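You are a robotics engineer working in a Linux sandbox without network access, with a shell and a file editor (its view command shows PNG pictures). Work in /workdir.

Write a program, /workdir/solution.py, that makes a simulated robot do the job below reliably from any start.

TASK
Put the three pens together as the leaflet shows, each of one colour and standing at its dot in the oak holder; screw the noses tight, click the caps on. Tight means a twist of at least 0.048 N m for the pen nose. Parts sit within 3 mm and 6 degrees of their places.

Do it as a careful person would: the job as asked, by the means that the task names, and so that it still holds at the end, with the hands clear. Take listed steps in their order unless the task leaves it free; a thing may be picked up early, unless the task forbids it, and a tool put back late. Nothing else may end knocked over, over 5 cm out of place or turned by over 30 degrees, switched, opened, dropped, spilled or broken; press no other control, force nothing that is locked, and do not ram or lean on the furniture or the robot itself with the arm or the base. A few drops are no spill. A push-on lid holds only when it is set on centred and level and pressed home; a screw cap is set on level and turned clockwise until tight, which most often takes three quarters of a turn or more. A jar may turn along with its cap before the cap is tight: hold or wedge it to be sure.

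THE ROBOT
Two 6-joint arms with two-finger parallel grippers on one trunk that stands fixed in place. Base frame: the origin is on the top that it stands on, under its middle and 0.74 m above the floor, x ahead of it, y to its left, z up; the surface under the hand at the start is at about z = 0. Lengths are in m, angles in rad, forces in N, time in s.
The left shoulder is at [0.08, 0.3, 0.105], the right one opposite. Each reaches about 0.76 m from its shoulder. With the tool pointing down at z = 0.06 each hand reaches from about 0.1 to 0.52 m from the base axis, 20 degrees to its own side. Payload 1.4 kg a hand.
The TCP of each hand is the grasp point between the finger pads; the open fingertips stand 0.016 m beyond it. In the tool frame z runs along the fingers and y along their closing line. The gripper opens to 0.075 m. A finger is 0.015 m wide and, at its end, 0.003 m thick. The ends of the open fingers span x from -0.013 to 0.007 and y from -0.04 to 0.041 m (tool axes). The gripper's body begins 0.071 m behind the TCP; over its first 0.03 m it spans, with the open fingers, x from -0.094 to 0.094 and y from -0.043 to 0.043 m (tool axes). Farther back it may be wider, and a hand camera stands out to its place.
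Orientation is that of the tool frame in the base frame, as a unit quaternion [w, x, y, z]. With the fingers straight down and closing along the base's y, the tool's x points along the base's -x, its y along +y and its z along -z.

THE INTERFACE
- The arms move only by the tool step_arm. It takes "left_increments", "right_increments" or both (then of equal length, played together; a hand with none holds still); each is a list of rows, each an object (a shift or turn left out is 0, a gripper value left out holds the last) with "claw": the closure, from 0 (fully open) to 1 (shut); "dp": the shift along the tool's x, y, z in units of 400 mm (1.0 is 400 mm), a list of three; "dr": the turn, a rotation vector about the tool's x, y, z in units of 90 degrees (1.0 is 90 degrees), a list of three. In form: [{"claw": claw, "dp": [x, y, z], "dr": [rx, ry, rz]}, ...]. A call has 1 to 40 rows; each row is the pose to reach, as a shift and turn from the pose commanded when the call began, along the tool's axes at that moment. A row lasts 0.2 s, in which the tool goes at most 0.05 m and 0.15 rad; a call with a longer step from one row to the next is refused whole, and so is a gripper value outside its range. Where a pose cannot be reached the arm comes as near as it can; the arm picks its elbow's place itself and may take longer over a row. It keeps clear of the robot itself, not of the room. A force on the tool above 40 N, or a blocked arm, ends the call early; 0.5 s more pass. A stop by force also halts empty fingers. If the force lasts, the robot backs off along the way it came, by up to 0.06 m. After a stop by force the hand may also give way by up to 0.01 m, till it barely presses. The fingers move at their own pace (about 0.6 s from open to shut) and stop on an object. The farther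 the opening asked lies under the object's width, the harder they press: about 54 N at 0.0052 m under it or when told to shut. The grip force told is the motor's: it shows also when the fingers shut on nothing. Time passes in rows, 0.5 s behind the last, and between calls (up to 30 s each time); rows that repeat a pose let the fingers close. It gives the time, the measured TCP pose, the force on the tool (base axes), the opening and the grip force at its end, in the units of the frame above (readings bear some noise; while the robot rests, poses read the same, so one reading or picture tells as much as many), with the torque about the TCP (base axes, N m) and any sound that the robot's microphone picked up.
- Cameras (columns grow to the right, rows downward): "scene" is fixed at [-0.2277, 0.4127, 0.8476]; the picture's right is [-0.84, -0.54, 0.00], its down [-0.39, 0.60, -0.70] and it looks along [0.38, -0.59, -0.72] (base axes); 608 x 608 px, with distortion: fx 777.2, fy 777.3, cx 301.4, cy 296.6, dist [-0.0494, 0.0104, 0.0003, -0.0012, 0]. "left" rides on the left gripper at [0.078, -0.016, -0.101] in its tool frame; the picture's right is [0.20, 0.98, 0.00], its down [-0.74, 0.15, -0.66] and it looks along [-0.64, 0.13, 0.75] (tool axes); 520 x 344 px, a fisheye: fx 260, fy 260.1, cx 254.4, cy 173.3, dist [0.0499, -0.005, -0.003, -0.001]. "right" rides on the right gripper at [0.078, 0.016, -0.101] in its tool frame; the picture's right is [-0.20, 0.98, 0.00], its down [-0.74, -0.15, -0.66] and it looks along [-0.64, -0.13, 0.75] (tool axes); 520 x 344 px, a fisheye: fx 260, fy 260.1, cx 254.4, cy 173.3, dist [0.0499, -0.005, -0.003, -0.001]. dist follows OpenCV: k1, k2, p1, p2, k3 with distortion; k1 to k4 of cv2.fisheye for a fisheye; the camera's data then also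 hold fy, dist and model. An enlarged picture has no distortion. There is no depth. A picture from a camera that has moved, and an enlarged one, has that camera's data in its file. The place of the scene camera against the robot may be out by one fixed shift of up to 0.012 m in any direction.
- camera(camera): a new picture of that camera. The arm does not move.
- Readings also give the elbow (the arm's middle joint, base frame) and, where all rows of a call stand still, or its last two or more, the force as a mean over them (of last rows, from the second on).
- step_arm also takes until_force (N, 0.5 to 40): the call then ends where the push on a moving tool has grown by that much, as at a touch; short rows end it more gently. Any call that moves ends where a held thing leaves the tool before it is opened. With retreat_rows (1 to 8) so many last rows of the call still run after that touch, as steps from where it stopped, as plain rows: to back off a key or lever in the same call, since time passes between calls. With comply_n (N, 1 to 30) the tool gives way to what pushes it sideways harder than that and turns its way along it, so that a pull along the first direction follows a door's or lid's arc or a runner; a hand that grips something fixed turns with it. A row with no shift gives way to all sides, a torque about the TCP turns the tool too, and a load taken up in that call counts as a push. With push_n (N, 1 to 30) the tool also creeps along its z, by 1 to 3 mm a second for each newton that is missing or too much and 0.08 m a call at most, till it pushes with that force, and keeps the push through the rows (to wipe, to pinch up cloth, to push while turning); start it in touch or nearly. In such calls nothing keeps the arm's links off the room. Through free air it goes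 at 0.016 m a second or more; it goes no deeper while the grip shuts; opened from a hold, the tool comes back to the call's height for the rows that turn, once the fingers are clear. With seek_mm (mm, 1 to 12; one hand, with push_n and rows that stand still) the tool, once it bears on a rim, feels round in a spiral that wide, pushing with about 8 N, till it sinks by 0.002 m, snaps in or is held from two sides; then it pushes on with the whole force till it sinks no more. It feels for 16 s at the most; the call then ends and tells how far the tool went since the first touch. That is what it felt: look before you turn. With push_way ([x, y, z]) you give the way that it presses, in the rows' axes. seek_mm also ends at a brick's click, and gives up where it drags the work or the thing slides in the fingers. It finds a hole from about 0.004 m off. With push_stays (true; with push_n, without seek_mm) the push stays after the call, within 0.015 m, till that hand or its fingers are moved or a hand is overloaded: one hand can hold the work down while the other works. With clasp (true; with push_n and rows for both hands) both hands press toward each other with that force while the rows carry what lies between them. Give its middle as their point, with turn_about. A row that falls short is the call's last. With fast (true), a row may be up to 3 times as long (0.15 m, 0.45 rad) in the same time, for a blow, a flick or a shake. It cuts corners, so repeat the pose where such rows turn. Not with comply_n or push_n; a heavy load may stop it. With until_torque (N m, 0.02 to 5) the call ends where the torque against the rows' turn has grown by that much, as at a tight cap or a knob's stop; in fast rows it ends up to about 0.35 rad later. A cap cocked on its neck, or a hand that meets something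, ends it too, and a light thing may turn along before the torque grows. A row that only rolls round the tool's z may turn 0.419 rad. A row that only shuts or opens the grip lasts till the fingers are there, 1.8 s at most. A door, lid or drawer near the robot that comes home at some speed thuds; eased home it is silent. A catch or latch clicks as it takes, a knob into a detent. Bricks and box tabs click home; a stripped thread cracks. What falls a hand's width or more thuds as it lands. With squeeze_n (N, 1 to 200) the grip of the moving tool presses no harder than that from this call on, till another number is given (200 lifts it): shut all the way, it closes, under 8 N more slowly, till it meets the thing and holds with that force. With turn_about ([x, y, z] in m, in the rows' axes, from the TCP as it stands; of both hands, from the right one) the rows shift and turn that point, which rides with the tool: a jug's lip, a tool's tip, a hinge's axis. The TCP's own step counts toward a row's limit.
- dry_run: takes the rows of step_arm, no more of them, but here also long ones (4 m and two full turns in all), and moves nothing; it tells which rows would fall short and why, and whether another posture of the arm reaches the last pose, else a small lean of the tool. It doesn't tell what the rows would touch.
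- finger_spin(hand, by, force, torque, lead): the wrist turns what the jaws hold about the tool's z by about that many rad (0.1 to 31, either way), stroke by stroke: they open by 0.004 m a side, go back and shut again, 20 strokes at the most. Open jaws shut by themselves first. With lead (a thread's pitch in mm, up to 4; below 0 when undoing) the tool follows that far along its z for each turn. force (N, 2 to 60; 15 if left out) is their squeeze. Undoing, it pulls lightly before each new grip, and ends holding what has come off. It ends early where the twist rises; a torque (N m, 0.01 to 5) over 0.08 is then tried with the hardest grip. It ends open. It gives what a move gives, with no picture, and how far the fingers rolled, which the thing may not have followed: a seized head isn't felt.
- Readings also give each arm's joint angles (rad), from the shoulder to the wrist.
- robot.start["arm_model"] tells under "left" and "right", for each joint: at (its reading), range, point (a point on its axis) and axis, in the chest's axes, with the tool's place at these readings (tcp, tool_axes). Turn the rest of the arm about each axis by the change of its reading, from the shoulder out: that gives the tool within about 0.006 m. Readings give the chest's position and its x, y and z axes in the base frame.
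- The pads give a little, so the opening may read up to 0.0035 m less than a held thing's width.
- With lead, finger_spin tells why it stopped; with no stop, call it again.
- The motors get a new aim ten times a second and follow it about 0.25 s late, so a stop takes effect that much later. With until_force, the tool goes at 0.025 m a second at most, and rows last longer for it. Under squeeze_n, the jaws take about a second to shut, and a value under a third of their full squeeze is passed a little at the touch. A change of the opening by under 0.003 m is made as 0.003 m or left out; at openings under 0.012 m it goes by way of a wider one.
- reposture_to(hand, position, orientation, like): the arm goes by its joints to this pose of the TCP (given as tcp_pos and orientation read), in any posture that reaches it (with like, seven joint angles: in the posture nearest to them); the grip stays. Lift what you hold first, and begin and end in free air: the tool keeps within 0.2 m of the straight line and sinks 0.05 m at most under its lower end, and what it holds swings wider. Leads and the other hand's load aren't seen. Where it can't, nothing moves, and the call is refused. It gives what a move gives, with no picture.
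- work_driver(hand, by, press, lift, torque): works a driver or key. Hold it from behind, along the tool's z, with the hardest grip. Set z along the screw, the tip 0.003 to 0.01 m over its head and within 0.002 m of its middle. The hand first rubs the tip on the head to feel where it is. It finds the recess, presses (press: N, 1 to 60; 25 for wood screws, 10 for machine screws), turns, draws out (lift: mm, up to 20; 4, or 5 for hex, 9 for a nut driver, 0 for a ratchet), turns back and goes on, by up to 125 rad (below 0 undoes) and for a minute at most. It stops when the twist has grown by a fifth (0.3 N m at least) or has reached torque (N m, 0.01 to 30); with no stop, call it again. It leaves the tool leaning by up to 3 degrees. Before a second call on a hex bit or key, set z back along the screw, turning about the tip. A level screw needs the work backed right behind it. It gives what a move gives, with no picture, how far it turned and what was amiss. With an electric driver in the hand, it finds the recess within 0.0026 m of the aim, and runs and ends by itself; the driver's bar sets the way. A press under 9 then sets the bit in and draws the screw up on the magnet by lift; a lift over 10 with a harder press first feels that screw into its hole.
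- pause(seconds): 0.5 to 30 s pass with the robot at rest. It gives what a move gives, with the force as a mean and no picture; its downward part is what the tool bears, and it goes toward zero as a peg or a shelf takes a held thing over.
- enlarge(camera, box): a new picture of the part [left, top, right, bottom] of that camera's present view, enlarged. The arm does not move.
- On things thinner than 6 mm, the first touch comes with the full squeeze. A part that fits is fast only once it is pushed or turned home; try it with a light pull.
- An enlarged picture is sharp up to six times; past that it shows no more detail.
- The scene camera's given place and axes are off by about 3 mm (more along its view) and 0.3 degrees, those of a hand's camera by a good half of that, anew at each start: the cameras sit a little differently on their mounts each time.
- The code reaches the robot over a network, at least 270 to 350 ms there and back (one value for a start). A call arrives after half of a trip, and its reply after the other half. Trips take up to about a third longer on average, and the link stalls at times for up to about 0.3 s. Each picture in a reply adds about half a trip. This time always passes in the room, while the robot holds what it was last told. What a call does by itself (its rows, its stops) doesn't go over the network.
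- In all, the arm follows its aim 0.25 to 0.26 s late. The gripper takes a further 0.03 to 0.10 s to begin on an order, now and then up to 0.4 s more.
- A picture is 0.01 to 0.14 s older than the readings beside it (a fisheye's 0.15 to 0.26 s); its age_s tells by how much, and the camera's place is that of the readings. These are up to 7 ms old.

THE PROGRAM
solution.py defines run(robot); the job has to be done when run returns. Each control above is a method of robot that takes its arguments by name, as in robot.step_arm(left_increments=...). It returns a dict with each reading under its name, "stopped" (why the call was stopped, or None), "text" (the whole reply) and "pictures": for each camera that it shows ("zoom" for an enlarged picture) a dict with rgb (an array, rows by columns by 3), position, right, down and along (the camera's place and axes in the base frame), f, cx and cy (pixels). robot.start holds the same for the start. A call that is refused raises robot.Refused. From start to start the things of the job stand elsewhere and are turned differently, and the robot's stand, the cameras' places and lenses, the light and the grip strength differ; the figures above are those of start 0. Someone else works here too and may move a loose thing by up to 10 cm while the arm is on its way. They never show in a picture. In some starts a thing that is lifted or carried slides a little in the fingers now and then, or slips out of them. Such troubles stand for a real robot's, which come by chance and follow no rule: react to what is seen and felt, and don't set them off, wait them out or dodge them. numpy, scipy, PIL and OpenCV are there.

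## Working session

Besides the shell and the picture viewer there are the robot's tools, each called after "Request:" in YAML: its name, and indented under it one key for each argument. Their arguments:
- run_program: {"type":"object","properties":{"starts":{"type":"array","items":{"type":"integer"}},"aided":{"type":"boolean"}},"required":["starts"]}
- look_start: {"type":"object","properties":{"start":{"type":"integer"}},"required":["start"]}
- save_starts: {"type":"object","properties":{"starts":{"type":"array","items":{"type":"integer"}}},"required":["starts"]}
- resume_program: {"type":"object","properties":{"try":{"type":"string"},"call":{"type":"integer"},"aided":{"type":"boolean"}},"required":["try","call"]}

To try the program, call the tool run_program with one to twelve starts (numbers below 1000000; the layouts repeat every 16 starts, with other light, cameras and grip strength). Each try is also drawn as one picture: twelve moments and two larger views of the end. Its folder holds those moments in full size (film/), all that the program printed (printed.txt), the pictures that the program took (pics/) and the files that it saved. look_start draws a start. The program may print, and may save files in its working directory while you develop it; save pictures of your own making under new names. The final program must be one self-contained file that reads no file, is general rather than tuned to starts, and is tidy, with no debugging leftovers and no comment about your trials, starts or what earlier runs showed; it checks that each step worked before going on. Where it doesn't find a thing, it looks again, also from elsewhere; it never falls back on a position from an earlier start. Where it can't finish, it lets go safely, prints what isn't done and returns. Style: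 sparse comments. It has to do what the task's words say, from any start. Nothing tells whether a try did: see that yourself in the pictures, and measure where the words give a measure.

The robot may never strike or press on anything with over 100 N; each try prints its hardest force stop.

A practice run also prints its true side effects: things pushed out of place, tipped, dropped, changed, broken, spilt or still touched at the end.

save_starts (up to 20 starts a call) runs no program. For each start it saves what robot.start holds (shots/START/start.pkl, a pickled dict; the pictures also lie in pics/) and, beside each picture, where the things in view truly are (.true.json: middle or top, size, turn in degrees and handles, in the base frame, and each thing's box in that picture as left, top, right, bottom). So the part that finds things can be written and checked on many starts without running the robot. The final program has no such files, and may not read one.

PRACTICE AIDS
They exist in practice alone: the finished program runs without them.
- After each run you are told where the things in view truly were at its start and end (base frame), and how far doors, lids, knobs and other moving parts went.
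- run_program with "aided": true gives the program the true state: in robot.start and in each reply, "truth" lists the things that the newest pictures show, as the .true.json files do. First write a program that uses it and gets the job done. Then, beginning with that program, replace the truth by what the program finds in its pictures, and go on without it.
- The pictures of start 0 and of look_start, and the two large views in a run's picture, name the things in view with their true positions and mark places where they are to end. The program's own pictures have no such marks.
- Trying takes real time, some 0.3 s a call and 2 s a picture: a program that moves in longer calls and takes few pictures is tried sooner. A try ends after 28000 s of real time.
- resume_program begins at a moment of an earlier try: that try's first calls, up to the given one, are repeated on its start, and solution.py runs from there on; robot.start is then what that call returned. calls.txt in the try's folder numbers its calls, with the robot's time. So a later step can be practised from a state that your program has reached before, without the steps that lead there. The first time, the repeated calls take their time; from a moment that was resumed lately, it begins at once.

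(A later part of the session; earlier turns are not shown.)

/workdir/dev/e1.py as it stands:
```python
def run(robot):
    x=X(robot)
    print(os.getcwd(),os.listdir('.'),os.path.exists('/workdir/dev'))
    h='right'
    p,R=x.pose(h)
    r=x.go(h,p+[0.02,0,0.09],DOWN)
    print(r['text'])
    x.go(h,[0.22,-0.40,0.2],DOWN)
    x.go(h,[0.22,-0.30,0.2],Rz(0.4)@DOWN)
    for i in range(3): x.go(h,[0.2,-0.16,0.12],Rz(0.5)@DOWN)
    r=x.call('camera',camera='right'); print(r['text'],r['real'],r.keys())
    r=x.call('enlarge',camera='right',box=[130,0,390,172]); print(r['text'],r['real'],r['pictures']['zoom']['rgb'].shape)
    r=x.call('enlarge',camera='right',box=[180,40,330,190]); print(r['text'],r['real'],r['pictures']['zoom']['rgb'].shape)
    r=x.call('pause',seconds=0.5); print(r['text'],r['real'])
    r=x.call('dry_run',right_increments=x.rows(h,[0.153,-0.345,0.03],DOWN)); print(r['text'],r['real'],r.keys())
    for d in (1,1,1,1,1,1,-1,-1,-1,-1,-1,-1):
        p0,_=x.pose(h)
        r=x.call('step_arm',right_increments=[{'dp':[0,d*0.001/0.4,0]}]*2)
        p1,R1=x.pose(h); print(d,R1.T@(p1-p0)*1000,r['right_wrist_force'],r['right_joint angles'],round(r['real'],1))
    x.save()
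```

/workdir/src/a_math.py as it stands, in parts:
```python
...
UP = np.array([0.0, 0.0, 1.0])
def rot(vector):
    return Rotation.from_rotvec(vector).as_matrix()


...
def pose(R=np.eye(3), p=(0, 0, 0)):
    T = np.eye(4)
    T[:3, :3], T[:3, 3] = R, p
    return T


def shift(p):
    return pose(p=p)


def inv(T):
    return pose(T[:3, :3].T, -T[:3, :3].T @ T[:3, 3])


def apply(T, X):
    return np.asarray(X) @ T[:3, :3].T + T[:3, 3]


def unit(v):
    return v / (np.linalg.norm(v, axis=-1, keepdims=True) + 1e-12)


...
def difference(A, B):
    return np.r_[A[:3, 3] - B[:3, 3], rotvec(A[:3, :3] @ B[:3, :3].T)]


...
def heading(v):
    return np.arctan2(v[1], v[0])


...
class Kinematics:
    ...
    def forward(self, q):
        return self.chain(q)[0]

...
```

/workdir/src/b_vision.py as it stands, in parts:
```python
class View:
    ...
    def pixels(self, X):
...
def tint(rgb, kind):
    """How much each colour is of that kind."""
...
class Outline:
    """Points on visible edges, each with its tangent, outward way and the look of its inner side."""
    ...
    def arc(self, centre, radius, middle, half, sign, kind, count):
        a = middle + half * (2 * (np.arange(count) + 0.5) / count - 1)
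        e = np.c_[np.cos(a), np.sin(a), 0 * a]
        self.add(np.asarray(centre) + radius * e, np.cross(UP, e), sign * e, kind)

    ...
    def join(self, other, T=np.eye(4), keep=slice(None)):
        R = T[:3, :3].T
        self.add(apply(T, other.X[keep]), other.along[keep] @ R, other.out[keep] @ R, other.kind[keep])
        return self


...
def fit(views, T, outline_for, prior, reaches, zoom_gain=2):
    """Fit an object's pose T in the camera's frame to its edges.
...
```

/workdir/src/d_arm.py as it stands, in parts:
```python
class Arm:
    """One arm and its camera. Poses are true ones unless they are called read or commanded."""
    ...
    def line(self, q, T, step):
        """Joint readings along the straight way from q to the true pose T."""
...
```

View /workdir/pics/m.png

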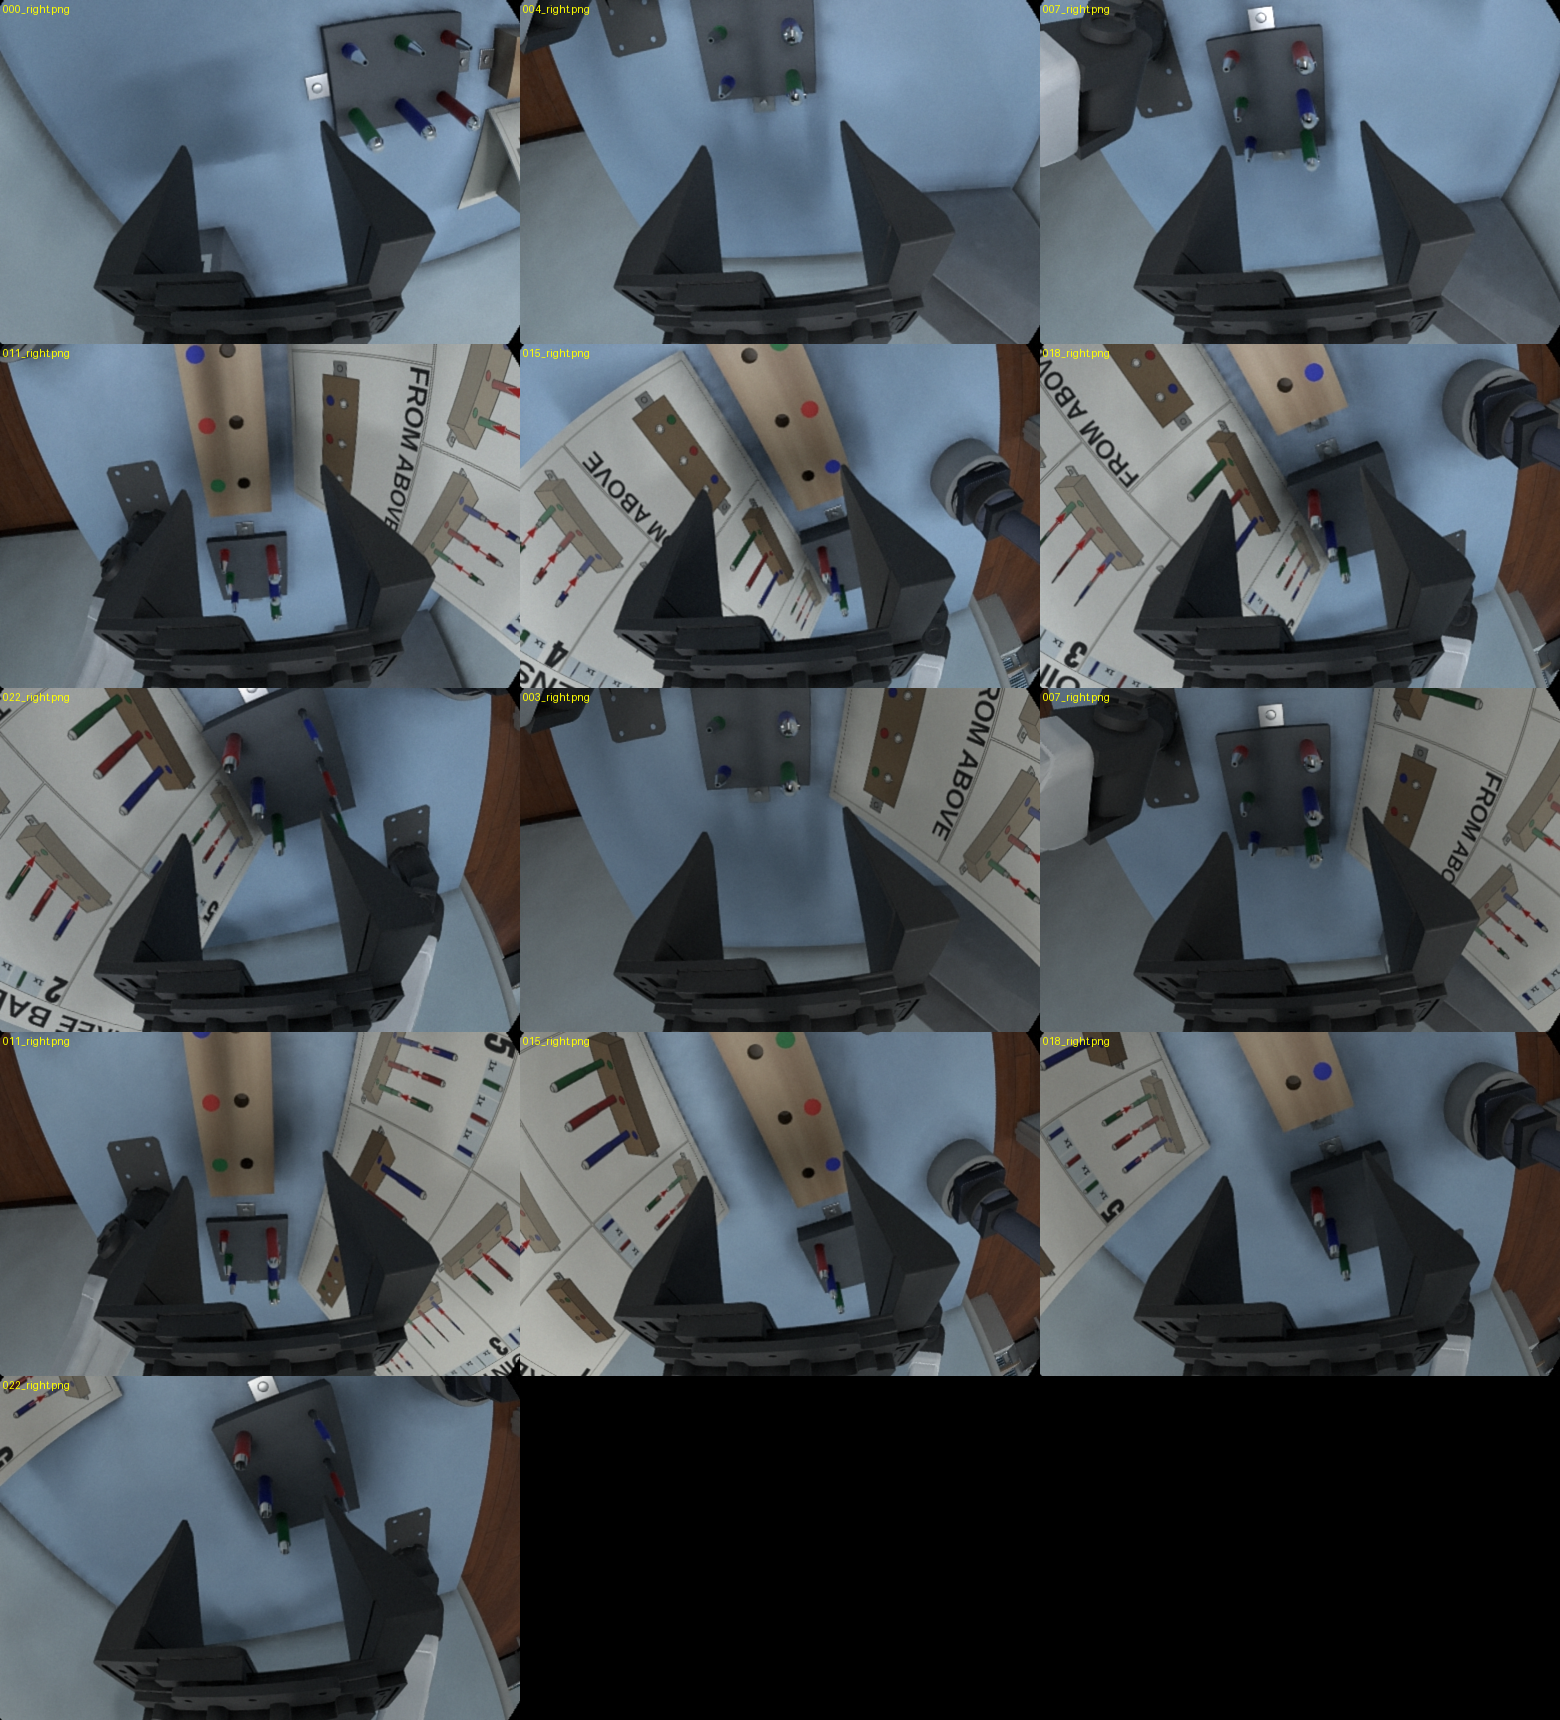

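```bash
cd /workdir; cat > src/c_things.py <<'E'


COLOURS = ("red", "green", "blue")

# Per kind, from its lower end: the coloured cylinders (radius, from, to) and the rims that
# bound the colour (radius, height, colour inside or outside, visible angles from the near side).
SHAPES = {
    "barrel": dict(length=0.076, grip=0.056, sides=[(0.00645, 0, 0.066)],
                   rims=[(0.00645, 0, 1, 0, 1.3), (0.0048, 0.066, -1, 0, 1.4), (0.00645, 0.066, 1, 1.3, 2.1)]),
    "refill": dict(length=0.104, grip=0.076, sides=[(0.00286, 0.050, 0.079)],
                   rims=[(0.00286, 0.050, 1, 0, 1.3), (0.0013, 0.084, -1, 0, 0.6)]),
    "nose": dict(length=0.036, grip=0.022, sides=[(0.00705, 0, 0.003), (0.00603, 0.003, 0.022)],
                 rims=[(0.00705, 0, 1, 0, 1.4), (0.00705, 0.003, 1, 1.3, 1.9), (0.00603, 0.022, -1, 0, 1.1)]),
    "cap": dict(length=0.059, grip=0.040, sides=[(0.0077, 0, 0.052)],
                rims=[(0.0077, 0, 1, 0, 1.3), (0.0077, 0.052, -1, 0, 1.1)]),
}
# Heights of the parts' lower ends in a finished pen in the holder.
SEATS = {"barrel": 0.006, "refill": 0.010, "nose": 0.072, "cap": 0.075}
HOLE_RADIUS = 0.00666
DOT_RADIUS = 0.008

# Per fixture: half its depth and length, its height, the spacing along its rows,
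# and for each row its offset and the height on which it stands.
FIXTURES = {
    "holder": dict(half=(0.035, 0.105), top=0.0345, pitch=0.065, rows={"dot": (-0.019, 0.0345)}),
    "barrel rack": dict(half=(0.055, 0.070), top=0.028, pitch=0.050,
                        rows={"barrel": (0.032, 0.005), "refill": (-0.032, 0.005)}),
    "cap rack": dict(half=(0.0548, 0.0697), top=0.012, pitch=0.050,
                     rows={"cap": (0.032, 0.012), "nose": (-0.032, 0.012)}),
}
HOLE_OFFSET = 0.008


class Fixture:
    """The holder or a rack; colours gives for each of its rows the colours in their order."""

    def __init__(self, name, T=np.eye(4), colours=None):
        self.name, self.T, self.colours = name, T, colours
        self.half, self.top, self.pitch, self.rows = FIXTURES[name].values()

    def place(self, row, index):
        x, z = self.rows.get(row, (HOLE_OFFSET, self.top))
        return np.array([x, (index - 1) * self.pitch, z])

    def colour_height(self, row):
        if row not in SHAPES:
            return self.top
        foot, sides = self.rows[row][1], SHAPES[row]["sides"]
        return (max(self.top, foot + sides[0][1]) + foot + sides[-1][2]) / 2

    def stock(self):
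        return [Part(row, colour, self.T @ shift(self.place(row, index)), self)
                for row in self.rows if row in SHAPES for index, colour in enumerate(self.colours[row])]

    def corners(self):
        return np.array([[-1, -1, 0], [1, -1, 0], [1, 1, 0], [-1, 1, 0]]) * [*self.half, 0] + UP * self.top

    def outline(self, eye):
        outline = Outline()
        for P, Q in zip(self.corners(), np.roll(self.corners(), -1, 0)):
            along = unit(Q - P)
            out = np.cross(along, UP)
            kind = "oak" if self.name == "holder" else "dark"
            down = UP * self.top * (kind == "dark" and (eye - P) @ out > 0)
            count = int(np.linalg.norm(Q - P) / 0.004)
            outline.line(P + 0.004 * along - down, Q - 0.004 * along - down, out, kind, count)
        for index, colour in enumerate(self.colours.get("dot", ())):
            outline.arc(self.place("dot", index), DOT_RADIUS, 0, np.pi, 1, colour, 20)
            outline.arc(self.place("hole", index), HOLE_RADIUS, 0, np.pi, 1, "dark", 20)
        return outline

    def marks(self):
        return [(apply(self.T, self.place("dot", i)), c) for i, c in enumerate(self.colours.get("dot", ()))] * 3

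    def solid(self):
        """Points (x, y, z, radius) that stand for it in clearance checks."""
        x, y = np.meshgrid(np.linspace(-1, 1, 9) * self.half[0], np.linspace(-1, 1, 15) * self.half[1])
        return np.c_[apply(self.T, np.c_[x.ravel(), y.ravel(), np.full(x.size, self.top)]), np.zeros(x.size)]


class Part:
    """T is the pose of its lower end, with z up its axis; shown is the stretch of it that is bare."""

    def __init__(self, kind, colour, T, fixture):
        self.kind, self.colour, self.T, self.fixture = kind, colour, T, fixture
        self.length, self.grip, self.sides, self.rims = SHAPES[kind].values()
        self.radius, self.band = self.sides[-1][0], (self.sides[0][1], self.sides[-1][2])
        self.shown = [max(0.0, fixture.top - T[2, 3]), self.length]

    def __str__(self):
        return f"{self.colour} {self.kind}"

    def at(self, height):
        return apply(self.T, UP * height)

    def outline(self, eye):
        outline = Outline()
        toward = heading(eye)
        for radius, low, high in self.sides:
            edge = np.arccos(min(1, radius / np.hypot(*eye[:2])))
            low, high = max(low, self.shown[0]) + 0.0005, min(high, self.shown[1]) - 0.0005
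            for angle in (toward - edge, toward + edge) if high > low else ():
                e = np.array([np.cos(angle), np.sin(angle), 0])
                outline.line(radius * e + UP * low, radius * e + UP * high, e, self.colour, 2 + int((high - low) / 0.0015))
        for radius, z, sign, first, last in self.rims:
            for side in (-1, 1) if self.shown[0] <= z <= self.shown[1] else ():
                count = 1 + int(radius * (last - first) / 0.0008)
                outline.arc(UP * z, radius, toward + side * (first + last) / 2, (last - first) / 2, sign, self.colour, count)
        return outline

    def marks(self):
        low, high = max(self.band[0], self.shown[0]), min(self.band[1], self.shown[1])
        return [(self.at(z), self.colour) for z in np.linspace(low, high, 5)[1:-1] if high > low]

    def solid(self):
        heights = np.linspace(0.7 * self.radius, self.length - 0.7 * self.radius, 14)
        return np.c_[self.at(heights[:, None]), np.full(14, self.radius)]

    def hides(self, eye, X):
        """Whether the part stands between the eye and each of the points."""
        eye, X = apply(inv(self.T), eye), apply(inv(self.T), X)
        way = X - eye
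        t = np.clip(-(way[:, :2] @ eye[:2]) / ((way[:, :2] ** 2).sum(1) + 1e-12), 0, 1)
        ends = np.sort((np.array(self.shown) - eye[2]) / (way[:, 2:] + 1e-12), 1)
        t = np.clip(t, ends[:, 0], ends[:, 1])
        off = np.linalg.norm(eye[:2] + t[:, None] * way[:, :2], axis=1)
        return (off < self.radius + 0.001) & (t > 0) & (t < 1 - 1e-3)


def gripper_distance(P, gap):
    """About how far points (tool frame) lie from the fingers, their carriage and the wrist."""
    x, y, z = P[..., 0], np.abs(P[..., 1]), P[..., 2]
    back = np.interp(z, [-0.05, -0.04, -0.02, 0, 0.016], [-0.1, -0.066, -0.041, -0.023, -0.009])
    thick = np.interp(z, [-0.05, -0.01, 0.016], [0.034, 0.009, 0.003])
    finger = np.maximum.reduce([0.75 * (back - x), x - 0.006, gap / 2 - y, y - gap / 2 - thick, z - 0.016, -0.06 - z])
    body = np.maximum.reduce([-0.1 - x, x - 0.01, y - max(0.045, gap / 2 + 0.034), z + 0.055, -0.1 - z])
    wrist = np.maximum.reduce([np.hypot(x + 0.044, y) - 0.032, z + 0.075, -0.24 - z])
    return np.minimum.reduce([finger, body, wrist])


def gripper_solid(gap, camera):
    """Points (x, y, z, radius) in the tool frame on the hand's outer corners and its camera."""
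    wide = max(0.045, gap / 2 + 0.034)
    side = np.array([[0, gap / 2 + 0.002, 0.014, 0.003], [-0.02, gap / 2 + 0.006, 0, 0.003],
                     [-0.06, gap / 2 + 0.02, -0.04, 0.005], [-0.097, wide - 0.003, -0.055, 0.003],
                     [-0.097, wide - 0.003, -0.095, 0.003], [0.005, wide - 0.003, -0.055, 0.003]])
    middle = [[-0.097, 0, -0.055, 0.003], [-0.044, 0, -0.13, 0.035], [-0.044, 0, -0.2, 0.04], [*camera, 0.03]]
    return np.vstack([side, side * [1, -1, 1, 1], middle])
E
cat > src/e_bench.py <<'E'


def coloured_spots(view, camera):
    """For each colour, the rays (base frame) to the patches of that colour."""
    spots = {}
    for colour in COLOURS:
        mask = (cv2.blur(tint(view.rgb, colour), (2, 2), anchor=(1, 1)) > 0.16).astype(np.uint8)
        _, _, stats, centres = cv2.connectedComponentsWithStats(mask)
        rays = view.rays(centres[1:][(stats[1:, 4] > 8) & (stats[1:, 4] < 2500)]) @ camera[:3, :3].T
        spots[colour] = rays[rays[:, 2] < -0.3]
    return spots


def guess_fixtures(view, camera):
    """Fixtures whose rows would explain three evenly spaced patches of the three colours."""
    spots, eye = coloured_spots(view, camera), camera[:3, 3]
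    for name in FIXTURES:
        model = Fixture(name)
        points = {row: {c: eye + rays * (model.colour_height(row) - eye[2]) / rays[:, 2:] for c, rays in spots.items()}
                  for row in model.rows}
        row = next(iter(model.rows))
        for order in itertools.permutations(COLOURS):
            for A, B, C in itertools.product(*(points[row][c] for c in order)):
                if abs(np.linalg.norm(C - A) / model.pitch - 2) > 0.35 or np.linalg.norm(A + C - 2 * B) > 0.016:
                    continue
                R = rot(UP * (heading(C - A) - np.pi / 2))
                T = pose(R, ((A + B + C) / 3 - R @ model.place(row, 1)) * [1, 1, 0])
                colours = {row: order}
                for other in list(model.rows)[1:]:
                    near = [{c: np.linalg.norm((X - apply(T, model.place(other, i)))[:, :2], axis=1).min(initial=0.022)
                             for c, X in points[other].items()} for i in range(3)]
                    best = min(itertools.permutations(COLOURS), key=lambda o: sum(n[c] for n, c in zip(near, o)))
                    if sum(n[c] < 0.018 for n, c in zip(near, best)) >= 2:
                        colours[other] = best
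                if len(colours) == len(model.rows):
                    yield Fixture(name, T, colours)


class Bench:
    """What stands where, as the hand cameras have seen it."""

    def __init__(self, right, left):
        self.right, self.left = right, left
        self.fixtures, self.parts = {}, []
        self.held, self.hold = None, np.eye(4)

    def part(self, kind, colour):
        return next(p for p in self.parts if (p.kind, p.colour) == (kind, colour))

    def carry_along(self):
        if self.held:
            self.held.T = self.right.T @ self.hold

    def visible(self, thing, camera, arm):
        """The thing's outline (base frame) without what the parts and the hands hide."""
        eye = camera[:3, 3]
        outline = Outline().join(thing.outline(apply(inv(thing.T), eye)), thing.T)
        hidden = np.zeros(len(outline.X), bool)
        for part in self.parts:
            if part is not thing:
                hidden |= part.hides(eye, outline.X)
        rays, far = unit(outline.X - eye)[:, None], np.linalg.norm(outline.X - eye, axis=1)[:, None]
        steps = np.arange(0.06, 0.17, 0.002)
        P = apply(arm.mount @ inv(camera), eye + rays * steps[:, None])
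        hidden |= ((gripper_distance(P, arm.gap) < 0.0015) & (steps < far)).any(1)
        if arm is self.left:
            P = apply(inv(self.right.T), outline.X[:, None] - rays * np.arange(0, 0.1, 0.002)[:, None])
            hidden |= (gripper_distance(P, self.right.gap) < 0.001).any(1)
        return Outline().join(outline, keep=~hidden)

    def scene(self, fixture, camera, arm, skip=None):
        outline = self.visible(fixture, camera, arm)
        for part in self.parts if fixture.name != "holder" else ():
            if part.fixture is fixture and part is not skip:
                outline.join(self.visible(part, camera, arm))
        return outline

    def sightings(self, view):
        """The fixtures in a picture of the right hand, each with the camera's pose in its frame."""
        arm, best = self.right, {}
        camera = arm.T @ arm.mount
        for fixture in guess_fixtures(view, camera):
            self.parts = fixture.stock()
            U, share, count = fit([view], inv(camera), lambda U: self.scene(fixture, inv(U), arm),
                                  lambda U: difference(inv(U), camera) / ([0.015] * 3 + [0.06] * 3), (9, 6, 4, 2))
            dbg('  guess', fixture.name, fixture.T[:2, 3], fixture.colours, share, count)  #D
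            if share > 0.5 and count > max(110, best.get(fixture.name, [0])[0]):
                best[fixture.name] = count, fixture, arm.q, inv(U @ fixture.T)
        self.parts = []
        return list(best.values())

    def arrange(self, sightings):
        """Place the fixtures, together with the joints' offsets, so that all sightings agree."""
        arm = self.right
        self.fixtures = {fixture.name: fixture for _, fixture, _, _ in sorted(sightings, key=lambda s: s[0])}
        names = list(self.fixtures)

        def places(x):
            return {n: pose(rot(UP * a), [px, py, 0]) for n, (px, py, a) in zip(names, x[6:].reshape(-1, 3))}

        def errors(x):
            misses = [difference(arm.kin.forward(q + x[:6]) @ arm.mount, places(x)[fixture.name] @ camera)
                      for _, fixture, q, camera in sightings]
            return np.r_[(np.array(misses) / ([0.003] * 3 + [0.012] * 3)).ravel(), x[:6] / 0.04]

        first = [v for f in self.fixtures.values() for v in (*f.T[:2, 3], heading(f.T[:3, 0]))]
        x = least_squares(errors, np.r_[np.zeros(6), first], loss="soft_l1").x
        arm.bias = x[:6]
        for name, T in places(x).items():
            self.fixtures[name].T = T
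        self.parts = [part for fixture in self.fixtures.values() for part in fixture.stock()]
        self.holder = self.fixtures["holder"]
        dbg('arranged', x[:6] * 57.3, x[6:].reshape(-1, 3) * [1e3, 1e3, 57.3], np.abs(errors(x)).max())  #D
E
cat > dev/off.py <<'E'
import sys,pickle,glob
exec(''.join(open(f).read() for f in sorted(glob.glob('/workdir/src/[a-z]_*.py'))))
np.set_printoptions(precision=2,suppress=True,linewidth=200)
sys.path.insert(0,'/workdir/dev');from mont import mont
def dbg(*a): print(*[x.round(3) if isinstance(x,np.ndarray) else round(float(x),3) if isinstance(x,(float,np.floating)) else x for x in a])
def toview(d):
    v=object.__new__(View);v.__dict__.update(d);v.rgb=v.rgb.astype(np.float32);return v
def rect(v,cam,O,xs,zs,k=20):
    e=unit(np.cross(UP,cam[:3,3]-O))
    x,z=np.meshgrid(np.arange(*xs,1/k),np.arange(zs[1],zs[0],-1/k))
    P=O*[1,1,0]+x[...,None]*1e-3*e+z[...,None]*1e-3*UP
    im=np.clip(255*(v.colours(v.pixels(apply(inv(cam),P)))/255)**0.7,0,255).astype(np.uint8).copy()
    for a in range(int(xs[0]),int(xs[1])):
        u=int((a-xs[0])*k);cv2.line(im,(u,0),(u,14 if a%5==0 else 6),(255,255,0))
    for a in range(int(zs[0]),int(zs[1])):
        u=int((zs[1]-a)*k);cv2.line(im,(0,u),(14 if a%5==0 else 6,u),(255,255,0))
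        if a%5==0:cv2.putText(im,str(a),(16,u+4),0,0.4,(255,255,0))
    return im
E
cat > dev/t2.py <<'E'
exec(open('dev/off.py').read())
import time
for s in (0,14,9):
    class R: start=pickle.load(open('shots/%d/start.pkl'%s,'rb'))
    b=Bench(Arm(R,'right'),Arm(R,'left'));S=[]
    for q,d in [(b.right.q,vars(b.right.lens))]+pickle.load(open('runs/032_start%d/survey.pkl'%s,'rb')):
        b.right.q=q;t=time.time();r=b.sightings(toview(d));S+=r;print('view',[(x[0],x[1].name) for x in r],round(time.time()-t,1))
    b.arrange(S)
E
python3 dev/t2.py | sed "s/'//g"
```

```text
  guess barrel rack [ 0.16 -0.41] {barrel: (green, blue, red), refill: (blue, red, green)} 0.515 274
  guess cap rack [ 0.17 -0.41] {cap: (green, blue, red), nose: (blue, green, red)} 0.831 598
view [(274, barrel rack), (598, cap rack)] 0.3
view [] 0.0
  guess barrel rack [ 0.19 -0.38] {barrel: (red, green, blue), refill: (red, blue, green)} 0.433 238
  guess cap rack [ 0.19 -0.39] {cap: (red, green, blue), nose: (red, blue, green)} 0.565 412
  guess cap rack [ 0.18 -0.39] {cap: (green, blue, red), nose: (blue, green, red)} 0.797 572
view [(572, cap rack)] 0.4
  guess holder [ 0.21 -0.4 ] {dot: (red, blue, green)} 0.375 36
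  guess holder [ 0.18 -0.16] {dot: (green, red, blue)} 1.0 210
  guess holder [ 0.25 -0.4 ] {dot: (green, blue, red)} 0.176 18
  guess holder [ 0.14 -0.16] {dot: (blue, red, green)} 0.309 63
  guess barrel rack [ 0.2  -0.35] {barrel: (red, green, blue), refill: (red, blue, green)} 0.458 125
  guess cap rack [ 0.2  -0.36] {cap: (red, green, blue), nose: (green, red, blue)} 0.378 156
view [(210, holder)] 0.4
  guess holder [0.23 0.11] {dot: (red, blue, green)} 0.217 18
  guess holder [ 0.19 -0.15] {dot: (green, red, blue)} 1.0 193
  guess holder [0.19 0.11] {dot: (green, blue, red)} 0.156 12
  guess holder [ 0.15 -0.16] {dot: (blue, red, green)} 0.272 46
view [(193, holder)] 0.2
  guess holder [0.23 0.1 ] {dot: (red, blue, green)} 0.155 36
  guess holder [0.19 0.09] {dot: (green, blue, red)} 0.186 37
view [] 0.1
  guess holder [0.27 0.03] {dot: (red, blue, green)} 0.146 31
  guess holder [0.13 0.1 ] {dot: (green, red, blue)} 0.063 12
  guess holder [0.3  0.03] {dot: (green, blue, red)} 0.104 24
  guess holder [0.17 0.1 ] {dot: (blue, red, green)} 0.093 19
  guess barrel rack [0.18 0.08] {barrel: (red, blue, green), refill: (blue, red, green)} 0.881 413
  guess cap rack [0.18 0.1 ] {cap: (green, red, blue), nose: (green, blue, red)} 0.314 185
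view [(413, barrel rack)] 0.4
arranged [ 1.26 -4.36  2.9   1.84  0.22  1.82] [[ 166.05 -168.86    3.02]
 [ 167.05 -159.03    2.87]
 [ 170.24 -379.5     2.76]] 73.831
view [] 0.0
view [] 0.0
  guess barrel rack [ 0.19 -0.39] {barrel: (red, green, blue), refill: (red, blue, green)} 0.434 238
  guess cap rack [ 0.19 -0.39] {cap: (red, green, blue), nose: (red, blue, green)} 0.551 402
  guess cap rack [ 0.19 -0.4 ] {cap: (green, blue, red), nose: (blue, green, red)} 0.78 560
view [(560, cap rack)] 0.4
  guess holder [ 0.21 -0.4 ] {dot: (red, blue, green)} 0.088 9
  guess holder [ 0.19 -0.15] {dot: (green, red, blue)} 1.0 183
  guess holder [ 0.25 -0.39] {dot: (green, blue, red)} 0.122 12
  guess holder [ 0.15 -0.15] {dot: (blue, red, green)} 0.286 52
  guess barrel rack [ 0.2  -0.34] {barrel: (red, green, blue), refill: (red, blue, green)} 0.398 130
  guess cap rack [ 0.2  -0.35] {cap: (red, green, blue), nose: (green, red, blue)} 0.349 153
  guess cap rack [ 0.44 -0.15] {cap: (blue, red, green), nose: (red, green, blue)} 0.137 100
view [(183, holder)] 0.6
  guess holder [ 0.32 -0.19] {dot: (red, blue, green)} 0.091 20
  guess holder [0.23 0.14] {dot: (red, blue, green)} 0.212 11
  guess holder [ 0.18 -0.15] {dot: (green, red, blue)} 1.0 206
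  guess holder [ 0.35 -0.2 ] {dot: (green, blue, red)} 0.063 16
  guess holder [0.2  0.14] {dot: (green, blue, red)} 0.276 16
  guess holder [ 0.15 -0.15] {dot: (blue, red, green)} 0.329 56
view [(206, holder)] 0.3
  guess holder [0.23 0.11] {dot: (red, blue, green)} 0.13 25
  guess holder [0.2  0.11] {dot: (green, blue, red)} 0.148 25
view [] 0.1
  guess holder [0.23 0.11] {dot: (red, blue, green)} 0.132 34
  guess holder [0.2  0.11] {dot: (green, blue, red)} 0.153 36
  guess barrel rack [0.18 0.1 ] {barrel: (red, blue, green), refill: (blue, red, green)} 0.88 425
view [(425, barrel rack)] 0.2
arranged [ 0.01  0.53 -0.14  2.09  0.2   0.08] [[ 178.78 -157.27    1.37]
 [ 176.79   78.9     1.02]
 [ 177.82 -394.2     1.36]] 0.918
  guess barrel rack [ 0.17 -0.41] {barrel: (red, green, blue), refill: (red, blue, green)} 0.316 172
  guess barrel rack [ 0.17 -0.39] {barrel: (green, blue, red), refill: (blue, red, green)} 0.541 283
  guess cap rack [ 0.18 -0.39] {cap: (green, blue, red), nose: (blue, green, red)} 0.887 643
view [(283, barrel rack), (643, cap rack)] 0.3
view [] 0.0
  guess barrel rack [ 0.19 -0.37] {barrel: (red, green, blue), refill: (red, blue, green)} 0.404 219
  guess cap rack [ 0.19 -0.38] {cap: (red, green, blue), nose: (red, blue, green)} 0.537 388
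  guess cap rack [ 0.18 -0.39] {cap: (green, blue, red), nose: (blue, green, red)} 0.774 558
view [(558, cap rack)] 0.3
  guess holder [ 0.2  -0.42] {dot: (red, blue, green)} 0.267 23
  guess holder [ 0.18 -0.17] {dot: (green, red, blue)} 1.0 229
  guess holder [ 0.24 -0.42] {dot: (green, blue, red)} 0.167 14
  guess holder [ 0.15 -0.17] {dot: (blue, red, green)} 0.33 68
  guess barrel rack [ 0.19 -0.37] {barrel: (red, green, blue), refill: (red, blue, green)} 0.433 103
  guess cap rack [ 0.19 -0.38] {cap: (red, green, blue), nose: (green, red, blue)} 0.301 110
view [(229, holder)] 0.4
  guess holder [0.23 0.09] {dot: (red, blue, green)} 0.123 14
  guess holder [0.2  0.09] {dot: (green, blue, red)} 0.293 29
view [] 0.1
view [] 0.0
  guess barrel rack [0.19 0.07] {barrel: (red, blue, green), refill: (blue, red, green)} 0.852 392
  guess barrel rack [ 0.45 -0.01] {barrel: (green, red, blue), refill: (red, blue, green)} 0.243 97
view [(392, barrel rack)] 0.2
arranged [ 1.41 -7.43  4.74  0.97 -0.83 -1.41] [[ 161.34 -174.04    4.16]
 [ 168.27 -157.86    4.36]
 [ 171.28 -364.69    3.94]] 67.95
```

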